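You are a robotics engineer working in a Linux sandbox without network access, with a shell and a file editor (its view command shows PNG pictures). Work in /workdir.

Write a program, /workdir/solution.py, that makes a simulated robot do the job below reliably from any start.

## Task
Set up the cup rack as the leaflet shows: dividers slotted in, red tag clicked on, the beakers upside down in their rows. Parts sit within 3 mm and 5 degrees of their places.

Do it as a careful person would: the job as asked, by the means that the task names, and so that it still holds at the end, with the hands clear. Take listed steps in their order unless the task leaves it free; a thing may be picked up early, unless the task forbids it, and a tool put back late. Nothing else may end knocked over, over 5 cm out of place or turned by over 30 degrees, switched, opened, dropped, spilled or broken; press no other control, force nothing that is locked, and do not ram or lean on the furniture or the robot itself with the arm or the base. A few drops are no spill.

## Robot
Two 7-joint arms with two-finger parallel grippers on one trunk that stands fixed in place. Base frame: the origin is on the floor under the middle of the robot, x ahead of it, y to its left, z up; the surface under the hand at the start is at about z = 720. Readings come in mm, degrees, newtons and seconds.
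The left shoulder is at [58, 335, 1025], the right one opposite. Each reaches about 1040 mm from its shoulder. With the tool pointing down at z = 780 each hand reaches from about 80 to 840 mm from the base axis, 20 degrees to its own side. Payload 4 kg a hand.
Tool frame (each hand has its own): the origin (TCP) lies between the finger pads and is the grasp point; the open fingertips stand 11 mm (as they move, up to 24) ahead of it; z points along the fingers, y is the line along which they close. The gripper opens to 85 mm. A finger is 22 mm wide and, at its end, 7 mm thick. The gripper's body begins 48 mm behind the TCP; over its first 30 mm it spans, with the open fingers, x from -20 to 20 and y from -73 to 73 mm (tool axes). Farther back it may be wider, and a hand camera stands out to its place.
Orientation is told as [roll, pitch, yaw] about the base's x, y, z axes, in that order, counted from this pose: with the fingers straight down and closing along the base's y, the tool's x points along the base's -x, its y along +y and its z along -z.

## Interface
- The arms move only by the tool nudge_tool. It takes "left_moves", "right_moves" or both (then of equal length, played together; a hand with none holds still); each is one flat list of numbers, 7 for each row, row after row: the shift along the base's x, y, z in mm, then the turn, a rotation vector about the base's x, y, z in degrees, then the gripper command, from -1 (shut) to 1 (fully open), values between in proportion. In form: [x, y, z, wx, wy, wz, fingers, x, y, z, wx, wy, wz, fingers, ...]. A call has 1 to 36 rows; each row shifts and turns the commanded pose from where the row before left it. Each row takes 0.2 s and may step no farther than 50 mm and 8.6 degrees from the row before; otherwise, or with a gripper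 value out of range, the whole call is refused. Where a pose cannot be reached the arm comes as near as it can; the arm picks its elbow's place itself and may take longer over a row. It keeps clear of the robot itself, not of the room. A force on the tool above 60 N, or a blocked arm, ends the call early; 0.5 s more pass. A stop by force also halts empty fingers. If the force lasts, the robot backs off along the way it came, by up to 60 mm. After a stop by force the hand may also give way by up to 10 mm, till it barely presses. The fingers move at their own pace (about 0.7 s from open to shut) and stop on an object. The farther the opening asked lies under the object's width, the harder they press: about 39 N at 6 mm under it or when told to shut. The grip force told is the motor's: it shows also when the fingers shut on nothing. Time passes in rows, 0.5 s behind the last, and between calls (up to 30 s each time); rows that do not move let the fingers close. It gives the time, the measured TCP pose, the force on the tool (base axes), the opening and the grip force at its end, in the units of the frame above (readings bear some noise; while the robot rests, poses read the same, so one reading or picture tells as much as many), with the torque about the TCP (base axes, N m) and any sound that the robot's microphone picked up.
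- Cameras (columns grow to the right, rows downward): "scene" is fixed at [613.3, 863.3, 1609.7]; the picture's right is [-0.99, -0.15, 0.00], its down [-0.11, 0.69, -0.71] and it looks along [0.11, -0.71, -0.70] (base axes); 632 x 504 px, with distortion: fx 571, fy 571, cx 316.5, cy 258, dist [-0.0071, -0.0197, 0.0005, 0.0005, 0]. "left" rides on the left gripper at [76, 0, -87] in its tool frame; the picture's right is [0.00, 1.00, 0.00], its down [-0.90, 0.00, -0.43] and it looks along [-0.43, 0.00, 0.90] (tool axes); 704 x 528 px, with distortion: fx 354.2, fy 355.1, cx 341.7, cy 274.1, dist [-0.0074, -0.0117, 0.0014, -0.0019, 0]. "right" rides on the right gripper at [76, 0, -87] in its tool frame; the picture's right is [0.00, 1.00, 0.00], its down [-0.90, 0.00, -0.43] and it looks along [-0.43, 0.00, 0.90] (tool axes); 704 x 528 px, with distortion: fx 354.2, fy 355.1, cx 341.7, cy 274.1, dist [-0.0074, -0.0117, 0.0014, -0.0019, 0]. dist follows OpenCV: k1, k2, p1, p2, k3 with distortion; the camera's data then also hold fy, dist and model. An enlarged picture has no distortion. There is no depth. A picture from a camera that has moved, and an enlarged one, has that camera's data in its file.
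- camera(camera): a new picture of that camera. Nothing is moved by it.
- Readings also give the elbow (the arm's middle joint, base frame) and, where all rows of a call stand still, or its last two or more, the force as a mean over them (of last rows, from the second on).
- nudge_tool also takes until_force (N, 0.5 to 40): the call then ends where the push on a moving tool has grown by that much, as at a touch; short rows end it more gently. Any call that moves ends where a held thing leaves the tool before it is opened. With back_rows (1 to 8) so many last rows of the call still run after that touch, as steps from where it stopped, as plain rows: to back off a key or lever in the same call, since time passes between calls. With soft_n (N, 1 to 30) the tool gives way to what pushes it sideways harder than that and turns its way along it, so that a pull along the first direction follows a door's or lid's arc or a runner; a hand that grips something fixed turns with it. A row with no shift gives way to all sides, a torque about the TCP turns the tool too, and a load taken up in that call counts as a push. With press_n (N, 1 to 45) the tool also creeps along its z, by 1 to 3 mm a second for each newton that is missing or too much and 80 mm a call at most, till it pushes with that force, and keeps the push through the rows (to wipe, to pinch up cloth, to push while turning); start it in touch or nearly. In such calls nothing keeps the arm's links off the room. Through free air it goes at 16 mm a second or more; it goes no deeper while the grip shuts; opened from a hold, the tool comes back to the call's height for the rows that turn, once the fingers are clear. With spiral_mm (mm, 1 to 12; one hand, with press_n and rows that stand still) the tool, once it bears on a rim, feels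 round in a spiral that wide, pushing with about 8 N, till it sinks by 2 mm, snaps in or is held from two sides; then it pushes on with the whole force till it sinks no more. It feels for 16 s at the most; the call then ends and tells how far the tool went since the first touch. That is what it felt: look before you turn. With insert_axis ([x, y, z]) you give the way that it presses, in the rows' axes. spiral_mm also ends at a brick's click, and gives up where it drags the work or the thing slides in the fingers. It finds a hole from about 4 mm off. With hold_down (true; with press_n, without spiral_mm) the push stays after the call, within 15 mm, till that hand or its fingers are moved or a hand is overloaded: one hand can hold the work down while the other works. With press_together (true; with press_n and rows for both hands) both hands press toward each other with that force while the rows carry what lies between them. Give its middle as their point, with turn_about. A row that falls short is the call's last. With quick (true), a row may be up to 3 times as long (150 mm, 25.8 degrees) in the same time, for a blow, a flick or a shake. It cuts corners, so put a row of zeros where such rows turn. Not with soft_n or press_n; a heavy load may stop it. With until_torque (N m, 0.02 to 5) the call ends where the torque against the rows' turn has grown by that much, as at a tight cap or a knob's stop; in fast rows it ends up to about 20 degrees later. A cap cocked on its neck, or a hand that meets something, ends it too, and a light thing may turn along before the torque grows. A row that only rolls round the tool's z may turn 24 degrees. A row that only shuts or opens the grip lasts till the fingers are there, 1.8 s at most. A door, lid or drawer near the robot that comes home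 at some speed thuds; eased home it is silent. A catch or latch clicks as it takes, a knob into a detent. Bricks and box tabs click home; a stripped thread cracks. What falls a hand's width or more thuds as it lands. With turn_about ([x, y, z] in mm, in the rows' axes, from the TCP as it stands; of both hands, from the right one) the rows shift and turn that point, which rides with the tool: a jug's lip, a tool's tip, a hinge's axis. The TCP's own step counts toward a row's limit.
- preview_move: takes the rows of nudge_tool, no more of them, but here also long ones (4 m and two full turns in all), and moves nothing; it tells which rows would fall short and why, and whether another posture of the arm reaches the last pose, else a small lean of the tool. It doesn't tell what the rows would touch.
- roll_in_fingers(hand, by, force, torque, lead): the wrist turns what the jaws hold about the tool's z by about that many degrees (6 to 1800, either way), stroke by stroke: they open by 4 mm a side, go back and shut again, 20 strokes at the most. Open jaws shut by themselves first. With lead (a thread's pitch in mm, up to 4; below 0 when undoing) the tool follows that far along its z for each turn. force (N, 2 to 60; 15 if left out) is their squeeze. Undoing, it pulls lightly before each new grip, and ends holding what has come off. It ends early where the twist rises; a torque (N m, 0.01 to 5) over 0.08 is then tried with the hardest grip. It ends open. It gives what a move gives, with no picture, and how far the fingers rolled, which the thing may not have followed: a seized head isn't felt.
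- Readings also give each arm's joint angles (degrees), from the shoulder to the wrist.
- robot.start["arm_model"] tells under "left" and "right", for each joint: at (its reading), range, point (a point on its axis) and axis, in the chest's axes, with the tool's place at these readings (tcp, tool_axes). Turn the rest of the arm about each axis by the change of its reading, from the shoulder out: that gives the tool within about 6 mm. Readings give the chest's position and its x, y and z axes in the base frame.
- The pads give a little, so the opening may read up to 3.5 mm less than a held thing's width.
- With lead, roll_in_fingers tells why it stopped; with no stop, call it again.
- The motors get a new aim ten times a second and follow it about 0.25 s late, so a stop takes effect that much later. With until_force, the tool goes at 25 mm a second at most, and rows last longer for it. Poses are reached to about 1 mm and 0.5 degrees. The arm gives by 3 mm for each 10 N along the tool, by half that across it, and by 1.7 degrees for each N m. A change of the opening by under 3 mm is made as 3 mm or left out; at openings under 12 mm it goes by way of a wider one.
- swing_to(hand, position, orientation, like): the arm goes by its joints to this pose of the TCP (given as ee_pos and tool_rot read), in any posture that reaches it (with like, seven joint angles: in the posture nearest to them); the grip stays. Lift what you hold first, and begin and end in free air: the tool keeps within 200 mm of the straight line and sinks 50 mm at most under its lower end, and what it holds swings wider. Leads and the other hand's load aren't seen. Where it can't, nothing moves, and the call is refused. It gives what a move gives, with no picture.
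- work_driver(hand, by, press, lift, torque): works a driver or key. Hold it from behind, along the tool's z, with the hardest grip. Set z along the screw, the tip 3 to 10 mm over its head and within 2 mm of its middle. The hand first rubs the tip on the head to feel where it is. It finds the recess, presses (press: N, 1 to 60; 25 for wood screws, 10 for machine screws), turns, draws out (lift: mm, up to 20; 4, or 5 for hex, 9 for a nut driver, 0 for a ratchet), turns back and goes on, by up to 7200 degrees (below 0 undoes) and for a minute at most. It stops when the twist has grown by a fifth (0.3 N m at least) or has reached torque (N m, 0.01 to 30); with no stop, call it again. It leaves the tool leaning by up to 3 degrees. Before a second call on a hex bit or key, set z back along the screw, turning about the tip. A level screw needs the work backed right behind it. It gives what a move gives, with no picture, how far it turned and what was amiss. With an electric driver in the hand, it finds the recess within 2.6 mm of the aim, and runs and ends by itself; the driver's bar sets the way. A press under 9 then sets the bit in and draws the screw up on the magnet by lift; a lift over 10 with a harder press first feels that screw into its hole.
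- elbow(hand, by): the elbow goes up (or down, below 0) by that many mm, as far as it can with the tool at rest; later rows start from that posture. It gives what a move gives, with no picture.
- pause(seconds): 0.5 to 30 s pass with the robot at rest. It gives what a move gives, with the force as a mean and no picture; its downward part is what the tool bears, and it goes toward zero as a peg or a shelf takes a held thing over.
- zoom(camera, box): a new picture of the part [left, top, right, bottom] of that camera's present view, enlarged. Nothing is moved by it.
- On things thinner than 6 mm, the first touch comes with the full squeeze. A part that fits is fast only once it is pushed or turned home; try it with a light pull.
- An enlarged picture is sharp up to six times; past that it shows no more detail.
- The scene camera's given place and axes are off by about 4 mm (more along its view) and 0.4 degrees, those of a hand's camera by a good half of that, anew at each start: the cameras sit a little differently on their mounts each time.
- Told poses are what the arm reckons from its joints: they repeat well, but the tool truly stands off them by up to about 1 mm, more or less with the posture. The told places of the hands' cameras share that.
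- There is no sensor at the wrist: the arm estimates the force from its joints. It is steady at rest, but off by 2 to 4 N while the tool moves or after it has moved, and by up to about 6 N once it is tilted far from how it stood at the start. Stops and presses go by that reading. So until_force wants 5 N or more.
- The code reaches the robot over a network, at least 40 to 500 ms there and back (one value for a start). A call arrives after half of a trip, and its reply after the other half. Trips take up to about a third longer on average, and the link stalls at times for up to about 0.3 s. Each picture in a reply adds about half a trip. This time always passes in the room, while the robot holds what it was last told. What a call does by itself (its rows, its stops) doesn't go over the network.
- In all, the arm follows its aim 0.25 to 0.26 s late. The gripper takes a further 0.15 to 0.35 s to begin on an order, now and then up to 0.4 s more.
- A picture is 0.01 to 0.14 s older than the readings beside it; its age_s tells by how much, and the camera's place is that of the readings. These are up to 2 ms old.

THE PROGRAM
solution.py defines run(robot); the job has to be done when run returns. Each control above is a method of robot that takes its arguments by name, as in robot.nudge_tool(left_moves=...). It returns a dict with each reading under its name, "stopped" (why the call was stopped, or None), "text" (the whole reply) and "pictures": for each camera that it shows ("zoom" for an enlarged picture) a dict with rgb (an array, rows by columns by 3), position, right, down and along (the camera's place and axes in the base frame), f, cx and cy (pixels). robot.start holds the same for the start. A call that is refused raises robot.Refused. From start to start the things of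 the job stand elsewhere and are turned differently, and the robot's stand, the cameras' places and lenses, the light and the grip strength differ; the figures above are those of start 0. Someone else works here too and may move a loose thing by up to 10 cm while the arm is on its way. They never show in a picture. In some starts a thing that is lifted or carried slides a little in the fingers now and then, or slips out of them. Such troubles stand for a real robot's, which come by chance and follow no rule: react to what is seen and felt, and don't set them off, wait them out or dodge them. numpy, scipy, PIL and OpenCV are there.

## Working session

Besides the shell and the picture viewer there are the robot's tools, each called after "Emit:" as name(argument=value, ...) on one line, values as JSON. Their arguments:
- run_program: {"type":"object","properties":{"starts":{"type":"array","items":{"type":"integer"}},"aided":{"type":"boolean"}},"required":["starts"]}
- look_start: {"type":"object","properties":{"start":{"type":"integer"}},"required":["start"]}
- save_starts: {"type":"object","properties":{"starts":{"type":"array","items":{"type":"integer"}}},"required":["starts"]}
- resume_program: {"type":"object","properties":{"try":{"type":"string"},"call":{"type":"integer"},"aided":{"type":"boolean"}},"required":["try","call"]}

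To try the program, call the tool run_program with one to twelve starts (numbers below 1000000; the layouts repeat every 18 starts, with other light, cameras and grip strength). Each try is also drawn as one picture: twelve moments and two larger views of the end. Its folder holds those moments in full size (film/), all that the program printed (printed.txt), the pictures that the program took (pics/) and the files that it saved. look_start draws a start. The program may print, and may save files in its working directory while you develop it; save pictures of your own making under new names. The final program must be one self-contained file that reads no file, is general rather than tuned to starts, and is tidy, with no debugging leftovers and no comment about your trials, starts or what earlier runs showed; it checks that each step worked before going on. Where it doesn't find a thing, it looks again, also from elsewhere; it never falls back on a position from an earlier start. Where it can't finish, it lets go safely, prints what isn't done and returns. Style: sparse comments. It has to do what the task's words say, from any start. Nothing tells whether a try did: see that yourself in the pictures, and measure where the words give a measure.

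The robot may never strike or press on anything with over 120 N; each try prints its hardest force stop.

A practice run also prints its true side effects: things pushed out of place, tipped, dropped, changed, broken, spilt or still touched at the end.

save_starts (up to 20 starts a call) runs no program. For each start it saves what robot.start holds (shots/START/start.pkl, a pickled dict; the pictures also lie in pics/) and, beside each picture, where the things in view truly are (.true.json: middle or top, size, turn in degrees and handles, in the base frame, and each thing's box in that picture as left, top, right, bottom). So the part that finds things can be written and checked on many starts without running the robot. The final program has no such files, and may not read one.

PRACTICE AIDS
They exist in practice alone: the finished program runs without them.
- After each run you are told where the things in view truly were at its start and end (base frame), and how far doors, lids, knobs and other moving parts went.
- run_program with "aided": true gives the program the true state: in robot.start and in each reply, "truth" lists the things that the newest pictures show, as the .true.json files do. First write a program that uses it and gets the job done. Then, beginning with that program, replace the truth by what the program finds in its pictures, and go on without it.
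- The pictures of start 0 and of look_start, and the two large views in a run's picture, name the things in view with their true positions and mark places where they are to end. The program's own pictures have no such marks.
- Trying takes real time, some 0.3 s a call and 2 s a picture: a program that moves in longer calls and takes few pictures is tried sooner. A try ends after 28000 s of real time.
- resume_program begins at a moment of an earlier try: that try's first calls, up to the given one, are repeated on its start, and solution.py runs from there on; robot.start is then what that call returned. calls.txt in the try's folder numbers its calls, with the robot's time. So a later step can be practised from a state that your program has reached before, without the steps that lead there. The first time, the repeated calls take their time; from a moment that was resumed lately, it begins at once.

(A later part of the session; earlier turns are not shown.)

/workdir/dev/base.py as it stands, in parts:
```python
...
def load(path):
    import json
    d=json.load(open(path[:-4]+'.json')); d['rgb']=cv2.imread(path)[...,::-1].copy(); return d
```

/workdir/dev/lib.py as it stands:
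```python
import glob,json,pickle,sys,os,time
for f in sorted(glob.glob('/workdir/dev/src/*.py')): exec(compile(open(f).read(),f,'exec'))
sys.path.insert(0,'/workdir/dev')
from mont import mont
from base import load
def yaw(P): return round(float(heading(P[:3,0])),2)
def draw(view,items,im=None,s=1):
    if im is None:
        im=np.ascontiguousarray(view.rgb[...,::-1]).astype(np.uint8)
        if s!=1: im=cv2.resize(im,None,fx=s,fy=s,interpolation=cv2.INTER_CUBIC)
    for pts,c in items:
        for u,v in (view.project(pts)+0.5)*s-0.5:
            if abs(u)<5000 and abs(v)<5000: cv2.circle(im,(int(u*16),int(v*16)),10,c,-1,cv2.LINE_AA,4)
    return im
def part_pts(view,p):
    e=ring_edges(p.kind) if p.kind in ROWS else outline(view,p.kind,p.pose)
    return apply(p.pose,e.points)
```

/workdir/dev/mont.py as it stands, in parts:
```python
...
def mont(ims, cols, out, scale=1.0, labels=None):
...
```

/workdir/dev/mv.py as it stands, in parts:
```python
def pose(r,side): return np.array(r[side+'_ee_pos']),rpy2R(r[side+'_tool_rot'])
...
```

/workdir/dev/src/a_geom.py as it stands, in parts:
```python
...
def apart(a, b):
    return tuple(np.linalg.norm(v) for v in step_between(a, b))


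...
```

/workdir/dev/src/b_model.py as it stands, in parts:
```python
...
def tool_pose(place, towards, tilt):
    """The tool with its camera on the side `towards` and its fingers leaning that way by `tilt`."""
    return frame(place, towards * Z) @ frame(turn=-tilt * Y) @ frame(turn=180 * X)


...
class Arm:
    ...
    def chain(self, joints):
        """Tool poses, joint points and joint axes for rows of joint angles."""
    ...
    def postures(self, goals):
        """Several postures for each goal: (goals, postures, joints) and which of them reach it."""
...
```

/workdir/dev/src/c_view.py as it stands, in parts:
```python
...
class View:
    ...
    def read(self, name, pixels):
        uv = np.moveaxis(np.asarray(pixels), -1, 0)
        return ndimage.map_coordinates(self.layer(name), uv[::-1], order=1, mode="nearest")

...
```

```bash
cd /workdir; cat dev/base.py dev/mv.py dev/mont.py; cat solution.py | tail -50; ls runs/*/ runs/*/pics | head -150
```

```text
import numpy as np, cv2
from scipy.spatial.transform import Rotation as Rot
R0=np.diag([-1.,1,-1])
def rv(v): return Rot.from_rotvec(np.asarray(v,float),degrees=True).as_matrix()
def rpy2R(a): return Rot.from_euler('xyz',a,degrees=True).as_matrix()@R0
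def R2rpy(R): return Rot.from_matrix(R@R0.T).as_euler('xyz',degrees=True)
def tool(yaw,tilt,flip=True):
    R=rv([0,0,yaw])@rv([0,-tilt,0])@R0
    return R@rv([0,0,180]) if flip else R
class Kin:
    def __init__(s,start,side):
        m=start['arm_model'][side]
        s.at=np.array(m['at']); s.rng=np.array(m['range']); c=np.array(start['chest position'])
        s.pt=np.array(m['point'])+c; s.ax=np.array(m['axis']); s.ax/=np.linalg.norm(s.ax,axis=1)[:,None]
        s.tcp=np.array(m['tcp'])+c; s.R=np.array(m['tool_axes']).T
    def fk(s,q):
        R=np.eye(3); t=np.zeros(3); P=[];A=[]
        for i in range(7):
            p=R@s.pt[i]+t; a=R@s.ax[i]; P.append(p);A.append(a)
            Q=cv2.Rodrigues(a*np.radians(q[i]-s.at[i]))[0]
            R=Q@R; t=Q@(t-p)+p
        return R@s.tcp+t,R@s.R,np.array(P),np.array(A)
    def ik(s,p,R,q):
        q=np.array(q,float)
        for it in range(100):
            p1,R1,P,A=s.fk(q)
            e=np.r_[p-p1,300*cv2.Rodrigues(R@R1.T)[0].ravel()]
            if np.linalg.norm(e)<0.2: return q
            J=np.r_[np.cross(A,p1-P).T,300*A.T]
            d=np.degrees(J.T@np.linalg.solve(J@J.T+400*np.eye(6),e))
            q=np.clip(q+d*min(1,15/np.abs(d).max()),s.rng[:,0]+3,s.rng[:,1]-3)
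        return None
def undist(pic,uv):
    uv=np.asarray(uv,float).reshape(-1,1,2)
    K=np.array([[pic['f'],0,pic['cx']],[0,pic.get('fy',pic['f']),pic['cy']],[0,0,1]])
    return cv2.undistortPoints(uv,K,np.array(pic.get('dist',[0]*5),float)).reshape(-1,2)
def axes(pic): return np.array([pic['right'],pic['down'],pic['along']],float).T
def onplane(pic,uv,z):
    d=np.c_[undist(pic,uv),np.ones(len(np.atleast_2d(uv)))]@axes(pic).T
    return np.array(pic['position'])+d*((z-pic['position'][2])/d[:,2:])
def proj(pic,P):
    P=np.asarray(P,float); c=(P-np.array(pic['position']))@axes(pic)
    x=c[...,0]/c[...,2]; y=c[...,1]/c[...,2]
    k1,k2,p1,p2,k3=pic.get('dist',[0]*5); r=x*x+y*y; g=1+k1*r+k2*r*r
    return np.stack([pic['f']*(x*g+2*p1*x*y+p2*(r+2*x*x))+pic['cx'],pic.get('fy',pic['f'])*(y*g+p1*(r+2*y*y)+2*p2*x*y)+pic['cy']],-1)
def ortho(pic,z,x0,x1,y0,y1,s=1.):
    X,Y=np.meshgrid(np.arange(x1,x0,-s),np.arange(y1,y0,-s),indexing='ij')
    uv=proj(pic,np.stack([X,Y,np.full_like(X,z)],-1)).astype(np.float32)
    return cv2.remap(pic['rgb'],uv[...,0],uv[...,1],cv2.INTER_LINEAR)
def load(path):
    import json
    d=json.load(open(path[:-4]+'.json')); d['rgb']=cv2.imread(path)[...,::-1].copy(); return d
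def pose(r,side): return np.array(r[side+'_ee_pos']),rpy2R(r[side+'_tool_rot'])
class Bot:
    def __init__(s,robot): s.robot=robot; s.r=robot.start; s.g={'left':1,'right':1}
    def go(s,side,p,R=None,g=None,step=40,**kw):
        p0,Ra=pose(s.r,side)
        if R is None: R=Ra
        if g is not None: s.g[side]=g
        w=Rot.from_matrix(R@Ra.T).as_rotvec(degrees=True); d=np.array(p)-p0
        n=int(max(1,np.ceil(np.linalg.norm(d)/step),np.ceil(np.linalg.norm(w)/8)))
        row=[float(v) for v in np.r_[d/n,w/n,s.g[side]]]
        s.r=s.robot.nudge_tool(**{side+'_moves':row*n},**kw)
        p1,R1=pose(s.r,side)
        print('go',side,np.round(p,1),'err',(p1-p).round(1),Rot.from_matrix(R1@R.T).as_rotvec(degrees=True).round(2),s.r['stopped'],s.r[side+'_ft_force'],s.r[side+'_gripper_width'],s.r[side+'_joint angles'],list(s.r['pictures']))
        return s.r
    def swing(s,side,p,R,like=None):
        kw={'like':[float(v) for v in like]} if like is not None else {}
        s.r=s.robot.swing_to(hand=side,position=[float(v) for v in p],orientation=[float(v) for v in R2rpy(R)],**kw)
        p1,R1=pose(s.r,side)
        print('swing',side,np.round(p,1),'err',(p1-p).round(1),Rot.from_matrix(R1@R.T).as_rotvec(degrees=True).round(2),s.r['stopped'],s.r[side+'_joint angles'],s.r['clock'])
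        return s.r
    def zoom(s,side,P,half):
        pic=s.robot.camera(camera=side)['pictures'][side]
        u,v=proj(pic,P)
        return s.robot.zoom(camera=side,box=[int(u-half*4/3),int(v-half),int(u+half*4/3),int(v+half)])
import sys, cv2, numpy as np
def mont(ims, cols, out, scale=1.0, labels=None):
    ims=[cv2.imread(i) if isinstance(i,str) else i for i in ims]
    ims=[cv2.resize(i,None,fx=scale,fy=scale,interpolation=cv2.INTER_AREA if scale<1 else cv2.INTER_CUBIC) if scale!=1 else i.copy() for i in ims]
    h=max(i.shape[0] for i in ims); w=max(i.shape[1] for i in ims)
    rows=(len(ims)+cols-1)//cols
    M=np.zeros((rows*h,cols*w,3),np.uint8)
    for k,i in enumerate(ims):
        if labels is not None: cv2.putText(i,str(labels[k]),(5,20),0,0.7,(0,0,255),2)
        M[k//cols*h:k//cols*h+i.shape[0],k%cols*w:k%cols*w+i.shape[1]]=i
    cv2.imwrite(out,M)
if __name__=='__main__':
    mont(sys.argv[4:],int(sys.argv[2]),sys.argv[1],float(sys.argv[3]),[a.split('/')[-1][:-4] for a in sys.argv[4:]])
class Bot:
    def __init__(s,robot): s.robot=robot; s.r=robot.start; s.g={'left':1,'right':1}
    def go(s,side,p,R=None,g=None,step=40,**kw):
        p0,Ra=pose(s.r,side)
        if R is None: R=Ra
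        if g is not None: s.g[side]=g
        w=Rot.from_matrix(R@Ra.T).as_rotvec(degrees=True); d=np.array(p)-p0
        n=int(max(1,np.ceil(np.linalg.norm(d)/step),np.ceil(np.linalg.norm(w)/8)))
        row=[float(v) for v in np.r_[d/n,w/n,s.g[side]]]
        s.r=s.robot.nudge_tool(**{side+'_moves':row*n},**kw)
        p1,R1=pose(s.r,side)
        print('go',side,np.round(p,1),'err',(p1-p).round(1),Rot.from_matrix(R1@R.T).as_rotvec(degrees=True).round(2),s.r['stopped'],s.r[side+'_ft_force'],s.r[side+'_gripper_width'],s.r[side+'_joint angles'],list(s.r['pictures']))
        return s.r
    def swing(s,side,p,R,like=None):
        kw={'like':[float(v) for v in like]} if like is not None else {}
        s.r=s.robot.swing_to(hand=side,position=[float(v) for v in p],orientation=[float(v) for v in R2rpy(R)],**kw)
        p1,R1=pose(s.r,side)
        print('swing',side,np.round(p,1),'err',(p1-p).round(1),Rot.from_matrix(R1@R.T).as_rotvec(degrees=True).round(2),s.r['stopped'],s.r[side+'_joint angles'],s.r['clock'])
        return s.r
    def zoom(s,side,P,half):
        pic=s.robot.camera(camera=side)['pictures'][side]
        u,v=proj(pic,P)
        return s.robot.zoom(camera=side,box=[int(u-half*4/3),int(v-half),int(u+half*4/3),int(v+half)])
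def run(robot):
    b=Bot(robot)
    k=Kin(robot.start,'left')
    R=tool(0,40); p=np.array([555.,-10,800])
    b.swing('left',p+[0,0,120],R,k.ik(p+[0,0,120],R,[30,40,0,90,0,40,0]))
    b.go('left',p,R)
    def n(rows,**kw):
        r=robot.nudge_tool(left_moves=[float(v) for row in rows for v in list(row)+[-1]],**kw); b.r=r
        P,Q=pose(r,'left')
        print(rows[0],len(rows),kw,(P-p).round(1),Rot.from_matrix(Q@R.T).as_rotvec(degrees=True).round(2),r['left_ft_force'],r['stopped'],r['clock'])
        return r
    for i in range(3): n([[0]*6])
    for i in range(6): n([[0.3,0,0,0,0,0]])
    for i in range(6): n([[-0.3,0,0,0,0,0]])
    for i in range(3): n([[0,0.5,0,0,0,0]])
    for i in range(2): n([[0,0,0,0,0,0.3]])
    for i in range(3):
        n([[0,0,-10,0,0,0]]*2); n([[0,0,10,0,0,0]]*2)
    for i in range(4): n([[0,0,-5,0,0,0]])
    r=n([[0,0,-4,0,0,0]]*12,until_force=6); print(r['text'])
    n([[0]*6]*2)
    n([[0,0,2,0,0,0]])
    n([[0,0,2,0,0,0]])
    r=n([[0,0,-1,0,0,0]]*12,until_force=6)
    r=n([[0,0,0,0,0,0]]*5,press_n=20,insert_axis=[0,0,-1]); print(r['text'])
    n([[0,0,10,0,0,0]]*3)
    print(robot.elbow(hand='left',by=-30)['text'])
runs/001_start0/:
pics

runs/001_start0/pics:
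000_left.json
000_left.png
000_right.json
000_right.png
000_scene.json
000_scene.png

runs/003_start5/:
calls.txt
film
film.png
pics
printed.txt
solution.py

runs/003_start5/pics:
000_left.json
000_left.png
000_right.json
000_right.png
000_scene.json
000_scene.png
001_zoom.json
001_zoom.png
002_zoom.json
002_zoom.png
003_zoom.json
003_zoom.png
004_zoom.json
004_zoom.png
005_zoom.json
005_zoom.png
006_zoom.json
006_zoom.png
007_zoom.json
007_zoom.png
008_zoom.json
008_zoom.png
009_zoom.json
009_zoom.png

runs/004_start8/:
calls.txt
film
film.png
pics
printed.txt
solution.py

runs/004_start8/pics:
000_left.json
000_left.png
000_right.json
000_right.png
000_scene.json
000_scene.png
005_left.json
005_left.png
006_right.json
006_right.png
010_right.json
010_right.png
015_right.json
015_right.png
017_right.json
017_right.png
020_right.json
020_right.png
022_right.json
022_right.png
024_right.json
024_right.png

runs/005_start8/:
calls.txt
film
film.png
pics
printed.txt
solution.py

runs/005_start8/pics:
000_left.json
000_left.png
000_right.json
000_right.png
000_scene.json
000_scene.png
003_left.json
003_left.png
004_zoom.json
004_zoom.png
006_left.json
006_left.png
007_zoom.json
007_zoom.png
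010_left.json
010_left.png
012_left.json
012_left.png
013_zoom.json
013_zoom.png
018_left.json
018_left.png
019_zoom.json
019_zoom.png
024_left.json
024_left.png
026_zoom.json
026_zoom.png
027_left.json
027_left.png
028_zoom.json
028_zoom.png
033_left.json
033_left.png
034_zoom.json
034_zoom.png
035_left.json
035_left.png
036_zoom.json
036_zoom.png
041_left.json
041_left.png
042_zoom.json
042_zoom.png
046_zoom.json
046_zoom.png
048_zoom.json
048_zoom.png

runs/006_start8/:
calls.txt
film
film.png
pics
printed.txt
solution.py

runs/006_start8/pics:
000_left.json
000_left.png
000_right.json
000_right.png
000_scene.json
000_scene.png
```

View /workdir/start0/pics/000_scene.png

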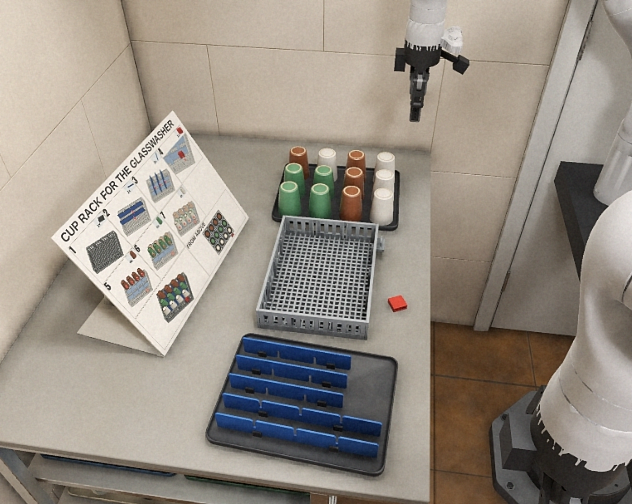

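```bash
cd /workdir; ls shots/0 shots/0/pics; python3 -c "
import sys; sys.path.insert(0,'dev')
from mont import mont
import glob
mont([glob.glob(f'shots/{k}/pics/*scene.png')[0] for k in range(9)],3,'dev/a.png',1.0,list(range(9)))
mont([glob.glob(f'shots/{k}/pics/*scene.png')[0] for k in range(9,18)],3,'dev/b.png',1.0,list(range(9,18)))
"
```

```text
shots/0:
pics
start.pkl

shots/0/pics:
000_left.json
000_left.png
000_right.json
000_right.png
000_scene.json
000_scene.png
```

View /workdir/dev/a.png

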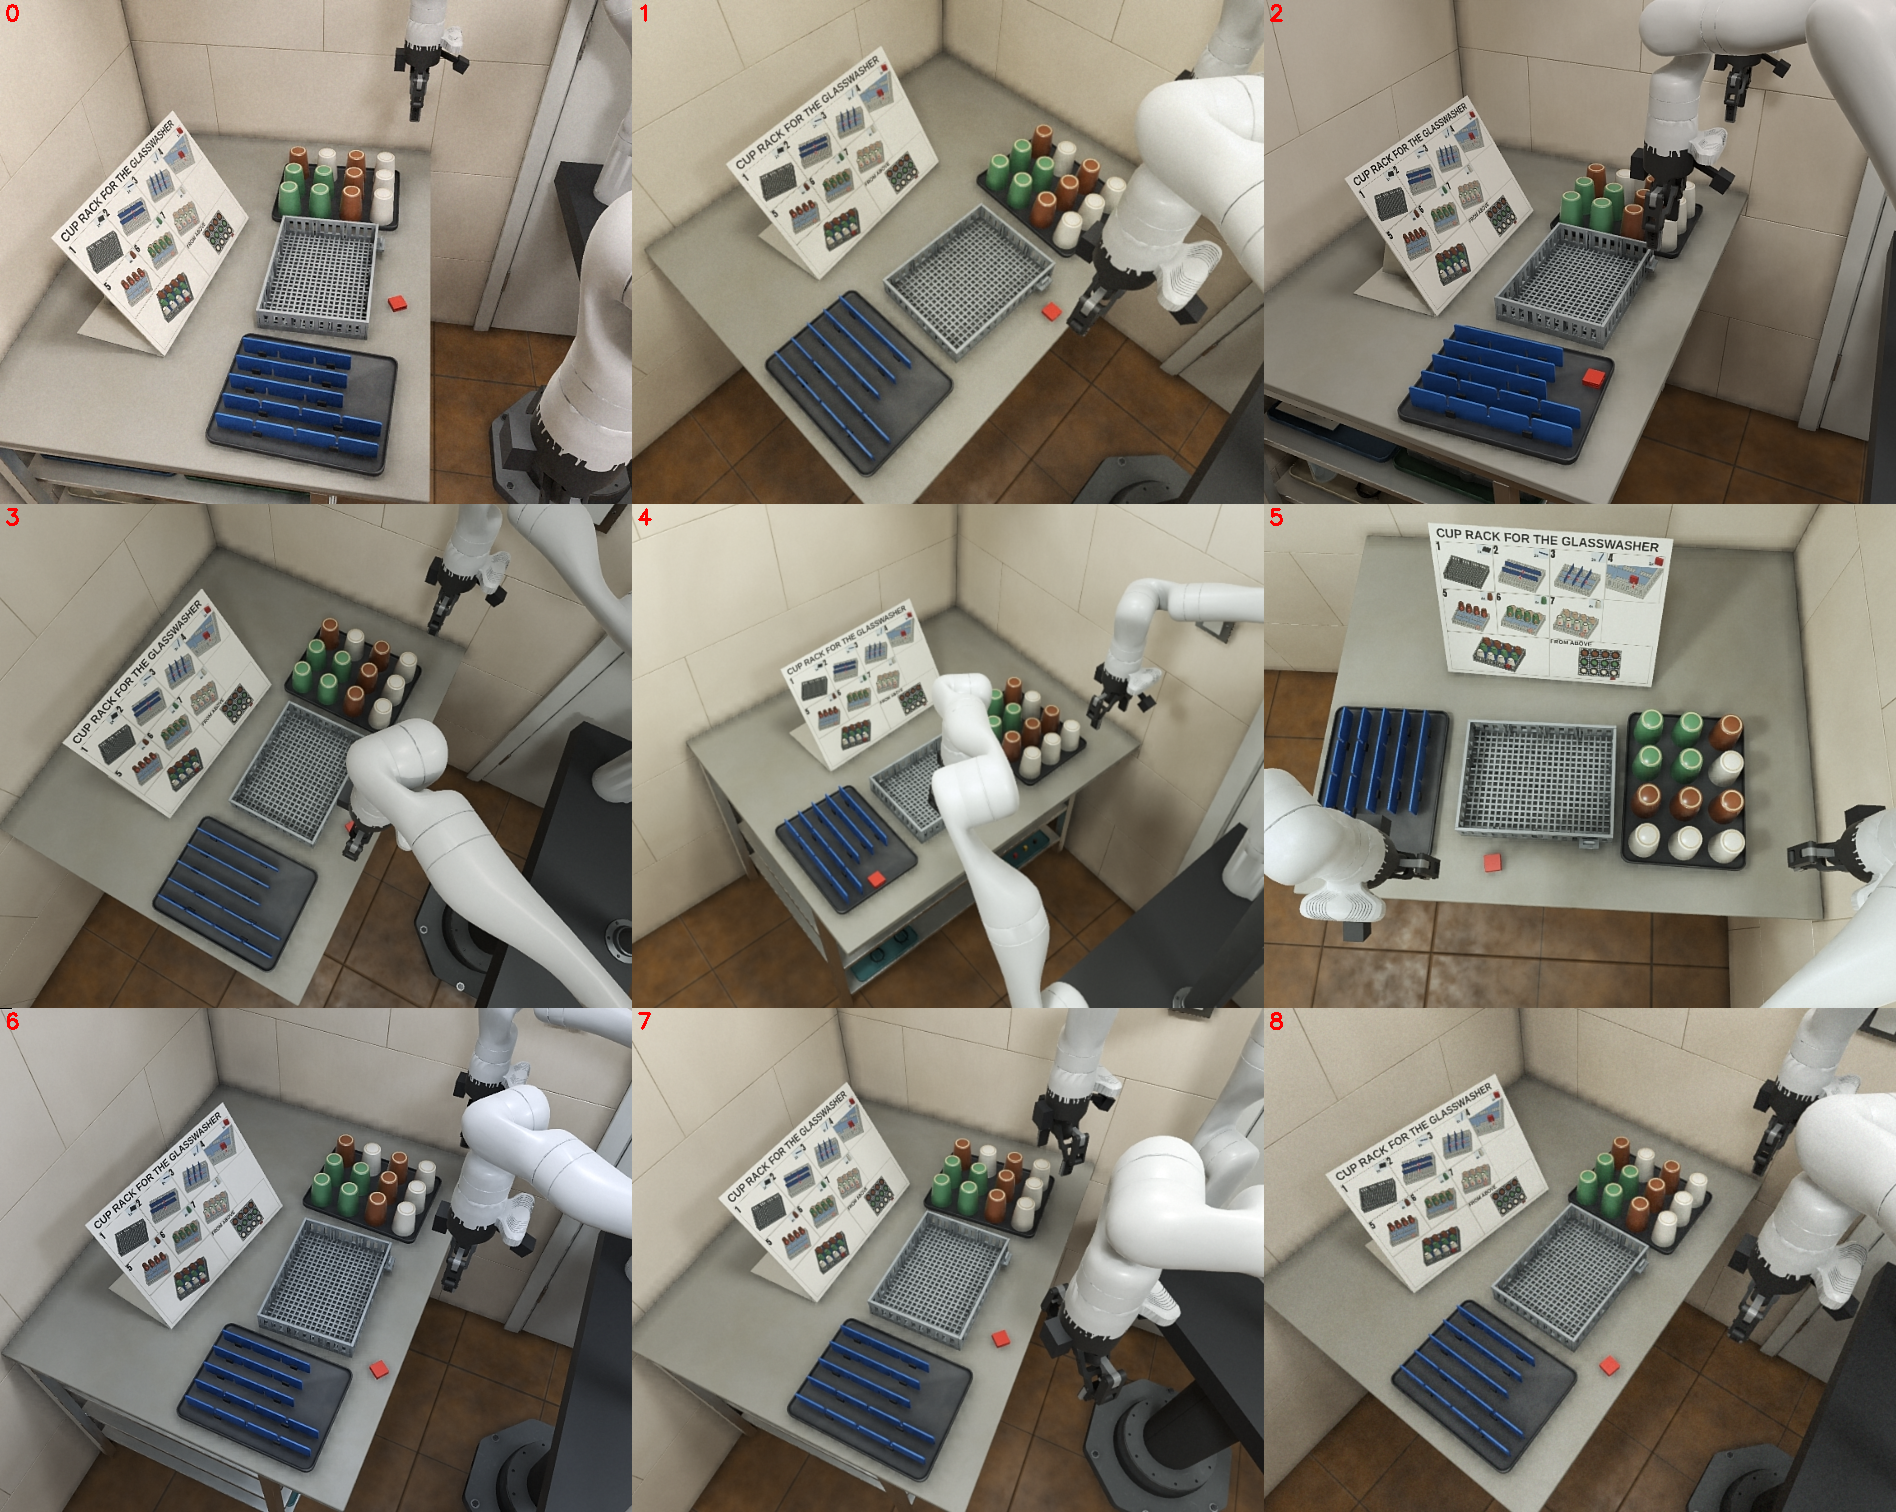

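View /workdir/dev/b.png

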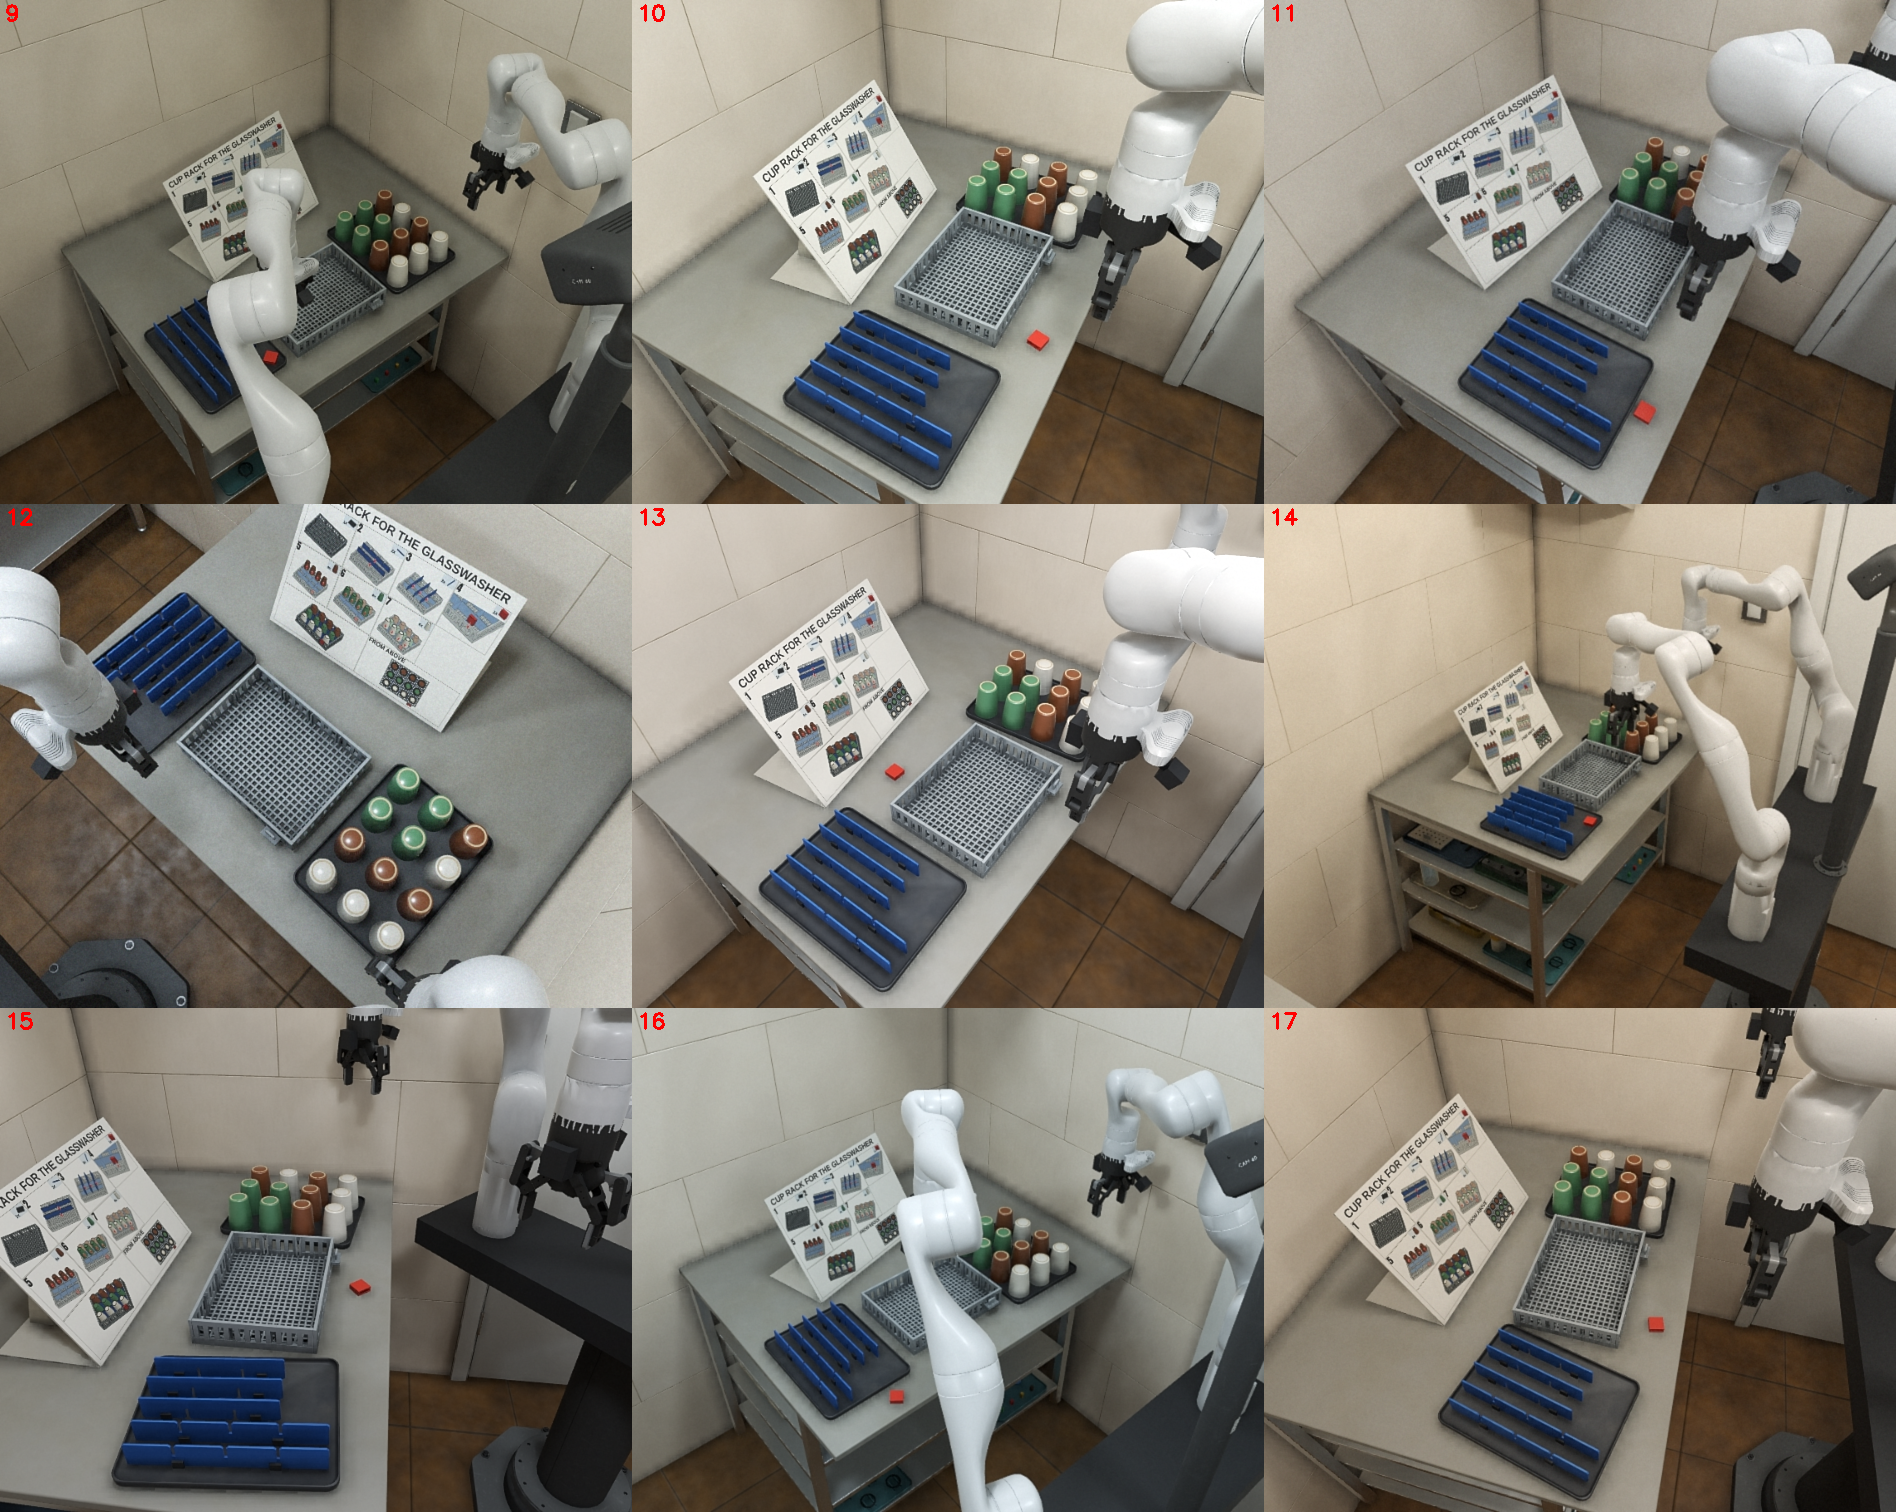

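```bash
cd /workdir; cat > /tmp/t.py <<'E'
exec(open('/workdir/dev/lib.py').read())
np.set_printoptions(suppress=True,precision=1,linewidth=200)
for k in range(18):
    s=pickle.load(open(f'shots/{k}/start.pkl','rb'))
    for side in SIDES:
        a=Arm(side,s)
        P,pts,ax=a.chain(a.joints[None])
        print(k,side,a.joints,a.pose[:3,3],s[side+'_tool_rot'],'elb',pts[0,3],np.round(apart(P[0],a.pose),2), end=' | ' if side=='left' else '\n')
print(a.limits, a.shoulder, a.axes)
t=time.time(); q,ok=a.postures(np.array([tool_pose((700,-200,800),20,25)])); print(time.time()-t); print(q[ok])
E
python3 /tmp/t.py; python3 --version
```

```text
0 left [ -23.6   22.8   19.8   75.1   -7.6   83.3 -137. ] [ 442.2  609.4 1065.4] [0.0, -0.1, 0.0] elb [ 208.8  401.4 1411.7] [0.6 0.2] | 0 right [-17.3  36.4 -42.3  77.9  24.4  74.9 154.4] [ 564.5 -272.5  977.3] [0.0, 0.0, 0.0] elb [ 292.9 -409.9 1365.9] [0.2 0.1]
1 left [ 17.1  22.5 -22.   77.8   8.3  81.3 141.2] [ 451.3   89.  1058.3] [0.0, 0.0, 0.0] elb [ 213.5  289.  1414.3] [0.4 0.1] | 1 right [  31.1   30.4   49.6   85.6  -23.5   74.7 -159.2] [ 535.6 -326.2  991.1] [0.0, -0.1, 0.0] elb [ 249.8 -224.3 1385. ] [0.5 0.1]
2 left [ 10.   36.1 -29.6  73.   17.5  75.3 140.8] [534.4  96.3 979.1] [0.0, 0.0, 0.0] elb [ 302.7  293.8 1366.5] [0.2 0. ] | 2 right [  20.5   32.3   51.1   85.3  -25.9   74.6 -147.1] [ 534.9 -414.8  982. ] [0.3, -0.2, -0.2] elb [ 277.2 -256.7 1377.6] [0.4 0.1]
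3 left [ 12.8  36.6 -27.   70.9  16.2  76.2 140.9] [537.2  83.5 981.9] [0.0, -0.1, 0.0] elb [ 303.7  281.  1364.1] [0.9 0.1] | 3 right [  25.3   44.    64.7   76.3  -39.2   83.3 -143.1] [ 584.5 -394.7  973.3] [0.0, 0.0, 0.0] elb [ 331.8 -211.4 1323.2] [1.2 0.1]
4 left [  4.   33.  -30.1  80.8  16.8  70.7 144.4] [524.2 141.8 967.3] [0.0, 0.0, 0.0] elb [ 286.4  320.3 1379.5] [0.5 0.1] | 4 right [-20.7  23.1 -42.1  93.   16.2  70.  155.4] [ 475.4 -263.3  999.1] [0.1, -0.1, 0.1] elb [ 208.3 -393.6 1413.7] [0.5 0.1]
5 left [ -4.4  34.5 -42.5  81.7  23.7  72.9 140. ] [520.3 156.8 974.2] [0.0, 0.0, 0.0] elb [ 293.5  355.1 1374. ] [0.6 0.1] | 5 right [  21.6   39.4   66.2   77.3  -35.6   85.3 -138.1] [ 552.7 -443.6 1007.6] [0.0, 0.0, 0.0] elb [ 315.8 -238.4 1346.3] [0.6 0.1]
6 left [ 23.5  23.5 -15.9  72.4   6.3  85.  141.2] [ 454.7   68.2 1075.1] [0.0, 0.0, 0.1] elb [ 214.6  269.  1411.3] [0.3 0.1] | 6 right [  30.2   28.8   49.7   86.2  -22.4   75.3 -158.2] [ 527.4 -338.4  999.3] [0.0, 0.0, 0.1] elb [ 242.6 -232.4 1391.2] [0.6 0.1]
7 left [ 41.4  48.    4.1  37.7  -3.1  94.4 141.2] [ 538.1  -74.4 1020.5] [0.0, 0.0, 0.0] elb [ 298.5  127.2 1305.8] [0.8 0.1] | 7 right [  -1.     3.5   26.   110.9   -1.7   66.  -152.3] [ 345.8 -463.6 1007. ] [0.0, 0.0, 0.0] elb [  88.6 -336.4 1444.4] [0.4 0.1]
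8 left [ 24.1  18.9 -25.5  86.6   8.2  76.4 129.6] [ 373.7   40.9 1041.5] [0.0, 0.0, 0.0] elb [ 184.5  280.9 1423.6] [0.8 0.1] | 8 right [-28.6  25.2 -56.9  86.5  21.2  79.8 150.5] [ 475.6 -262.2 1045.1] [0.0, 0.0, 0.0] elb [ 209.2 -420.7 1407.5] [0.4 0.1]
9 left [  9.9  35.4 -30.8  69.3  17.5  79.8 140.9] [ 535.    94.4 1006.8] [0.0, 0.0, 0.1] elb [ 298.5  294.8 1369.5] [0.7 0.1] | 9 right [  27.7   19.    57.4   86.6  -16.    83.1 -149.8] [ 463.1 -422.6 1072.3] [-0.1, 0.0, 0.0] elb [ 189.6 -271.4 1420.7] [0.7 0.1]
10 left [ 21.6  27.6 -20.1  82.9   9.6  71.3 137.3] [456.   57.7 989.4] [0.0, 0.1, 0.1] elb [ 241.5  264.4 1398.6] [0.9 0.1] | 10 right [  15.5   22.3   52.6   82.2  -17.7   84.1 -143.2] [ 474.9 -475.5 1068.1] [0.0, 0.0, 0.0] elb [ 220.5 -293.6 1412. ] [0.3 0.1]
11 left [ 11.3  37.5 -32.9  66.4  19.5  81.3 138.4] [ 538.2   75.7 1006.3] [0.0, 0.0, 0.1] elb [ 309.8  286.6 1360.8] [0.5 0.1] | 11 right [121.1 -41.5  77.   96.2  40.4  93.7 135.1] [ 429.1 -334.3 1059.6] [0.1, -0.1, 0.0] elb [ 210.6 -559.4 1344.2] [0.6 0.1]
12 left [ 12.4  37.  -28.9  69.6  17.3  77.5 139.9] [537.7  79.9 987.6] [0.0, -0.1, 0.1] elb [ 306.3  282.3 1362.7] [0.6 0.1] | 12 right [  23.7   37.4   67.3   76.   -34.2   88.  -140. ] [ 546.7 -431.  1031.2] [0.0, 0.0, 0.0] elb [ 302.1 -233.7 1355.6] [0.7 0.1]
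13 left [ 21.5  28.7 -20.4  84.5  10.3  68.7 136.6] [456.4  55.5 972.7] [0.0, 0.0, 0.0] elb [ 248.4  262.  1395. ] [0.7 0.1] | 13 right [  30.    29.6   49.4   88.2  -23.1   72.8 -157.4] [ 526.8 -339.7  983.8] [0.0, -0.1, 0.0] elb [ 247.5 -230.6 1388.3] [0.6 0.1]
14 left [ 10.   35.2 -31.2  67.5  17.6  81.8 141.1] [ 535.7   94.6 1018.1] [0.0, 0.0, 0.0] elb [ 297.3  294.6 1370.4] [0.4 0.1] | 14 right [  28.5   30.4   54.7   80.8  -24.7   81.3 -153.9] [ 536.5 -365.  1025.8] [0.0, 0.0, 0.0] elb [ 254.9 -233.4 1385. ] [0.7 0. ]
15 left [ 45.   27.7  -8.7  80.    4.2  72.6 126.1] [372.6 -50.5 994.8] [0.0, 0.0, 0.0] elb [ 201.4  196.2 1397.8] [0.2 0.1] | 15 right [ -57.7    8.7   16.6  106.3   -2.5   65.4 -104.6] [ 167.8 -662.9  999.8] [0.0, 0.2, 0.2] elb [  90.1 -388.2 1440.5] [0.4 0.1]
16 left [ 18.2  34.9 -21.8  55.1  12.3  92.  144. ] [ 538.9   71.2 1074.2] [0.0, 0.0, 0.0] elb [ 288.8  260.9 1371.1] [0.8 0.1] | 16 right [  16.5   30.    49.8   88.9  -23.7   72.2 -143.2] [ 511.  -450.1  978.7] [0.0, 0.0, 0.0] elb [ 268.  -276.4 1386.6] [0.3 0.1]
17 left [ 18.8  23.3 -21.7  74.5   8.5  83.8 140.1] [ 453.2   77.2 1069.5] [0.0, 0.0, 0.0] elb [ 217.3  282.8 1412.2] [0.7 0.1] | 17 right [  26.    17.2   56.6   89.3  -14.5   81.2 -148.3] [ 448.3 -438.4 1066.6] [0.0, -0.1, 0.0] elb [ 180.  -280.4 1425.2] [0.6 0.1]
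[[-175.  175.]
 [-126.  126.]
 [-175.  175.]
 [   2.  145.]
 [-175.  175.]
 [-117.  117.]
 [-175.  175.]] [  62.4 -334.6 1024.8] [[ 0.   0.   1. ]
 [-0.4  0.9  0. ]
 [-0.3 -0.1 -1. ]
 [ 0.5  0.8 -0.2]
 [-0.8  0.5  0.2]
 [ 0.5  0.9  0. ]
 [-0.   0.   1. ]]
0.014184951782226562
[[ -1.9  49.3 -18.8  89.   26.6  20.3 -10.7]
 [-20.5  63.  -57.8  88.2  77.4  42.6 -43.7]
 [  5.   47.7  -7.   89.4   1.2  18.5  10.3]
 [  2.5  48.1 -11.2  89.3  10.6  18.8   2.4]
 [  2.2  48.2 -11.8  89.2  11.8  18.9   1.4]
 [-12.   54.2 -37.8  88.6  56.9  28.7 -33.3]
 [ 11.9  47.3   4.6  89.7 -23.4  19.9  30.8]
 [  3.1  48.  -10.3  89.3   8.6  18.7   4.1]
 [  5.3  47.7  -6.6  89.4   0.3  18.5  11.1]
 [ -5.3  50.5 -25.   88.9  38.   22.4 -19.8]
 [ 18.7  47.8  15.9  90.1 -42.7  23.6  46.2]
 [  0.5  48.6 -14.7  89.2  18.   19.3  -3.7]
 [  8.5  47.4  -1.2  89.6 -11.5  18.8  21. ]
 [  0.3  48.7 -15.1  89.2  18.9  19.4  -4.4]
 [ 28.1  50.5  32.2  90.5 -62.   31.7  59.5]
 [ -1.   49.  -17.3  89.1  23.6  19.9  -8.3]
 [ 12.9  47.3   6.1  89.8 -26.2  20.2  33.2]
 [  7.   47.5  -3.6  89.5  -6.3  18.6  16.6]
 [ 39.5  58.6  55.5  91.  -80.6  47.6  67.7]
 [ -0.9  49.  -17.2  89.1  23.3  19.9  -8. ]]
Python 3.13.15
```

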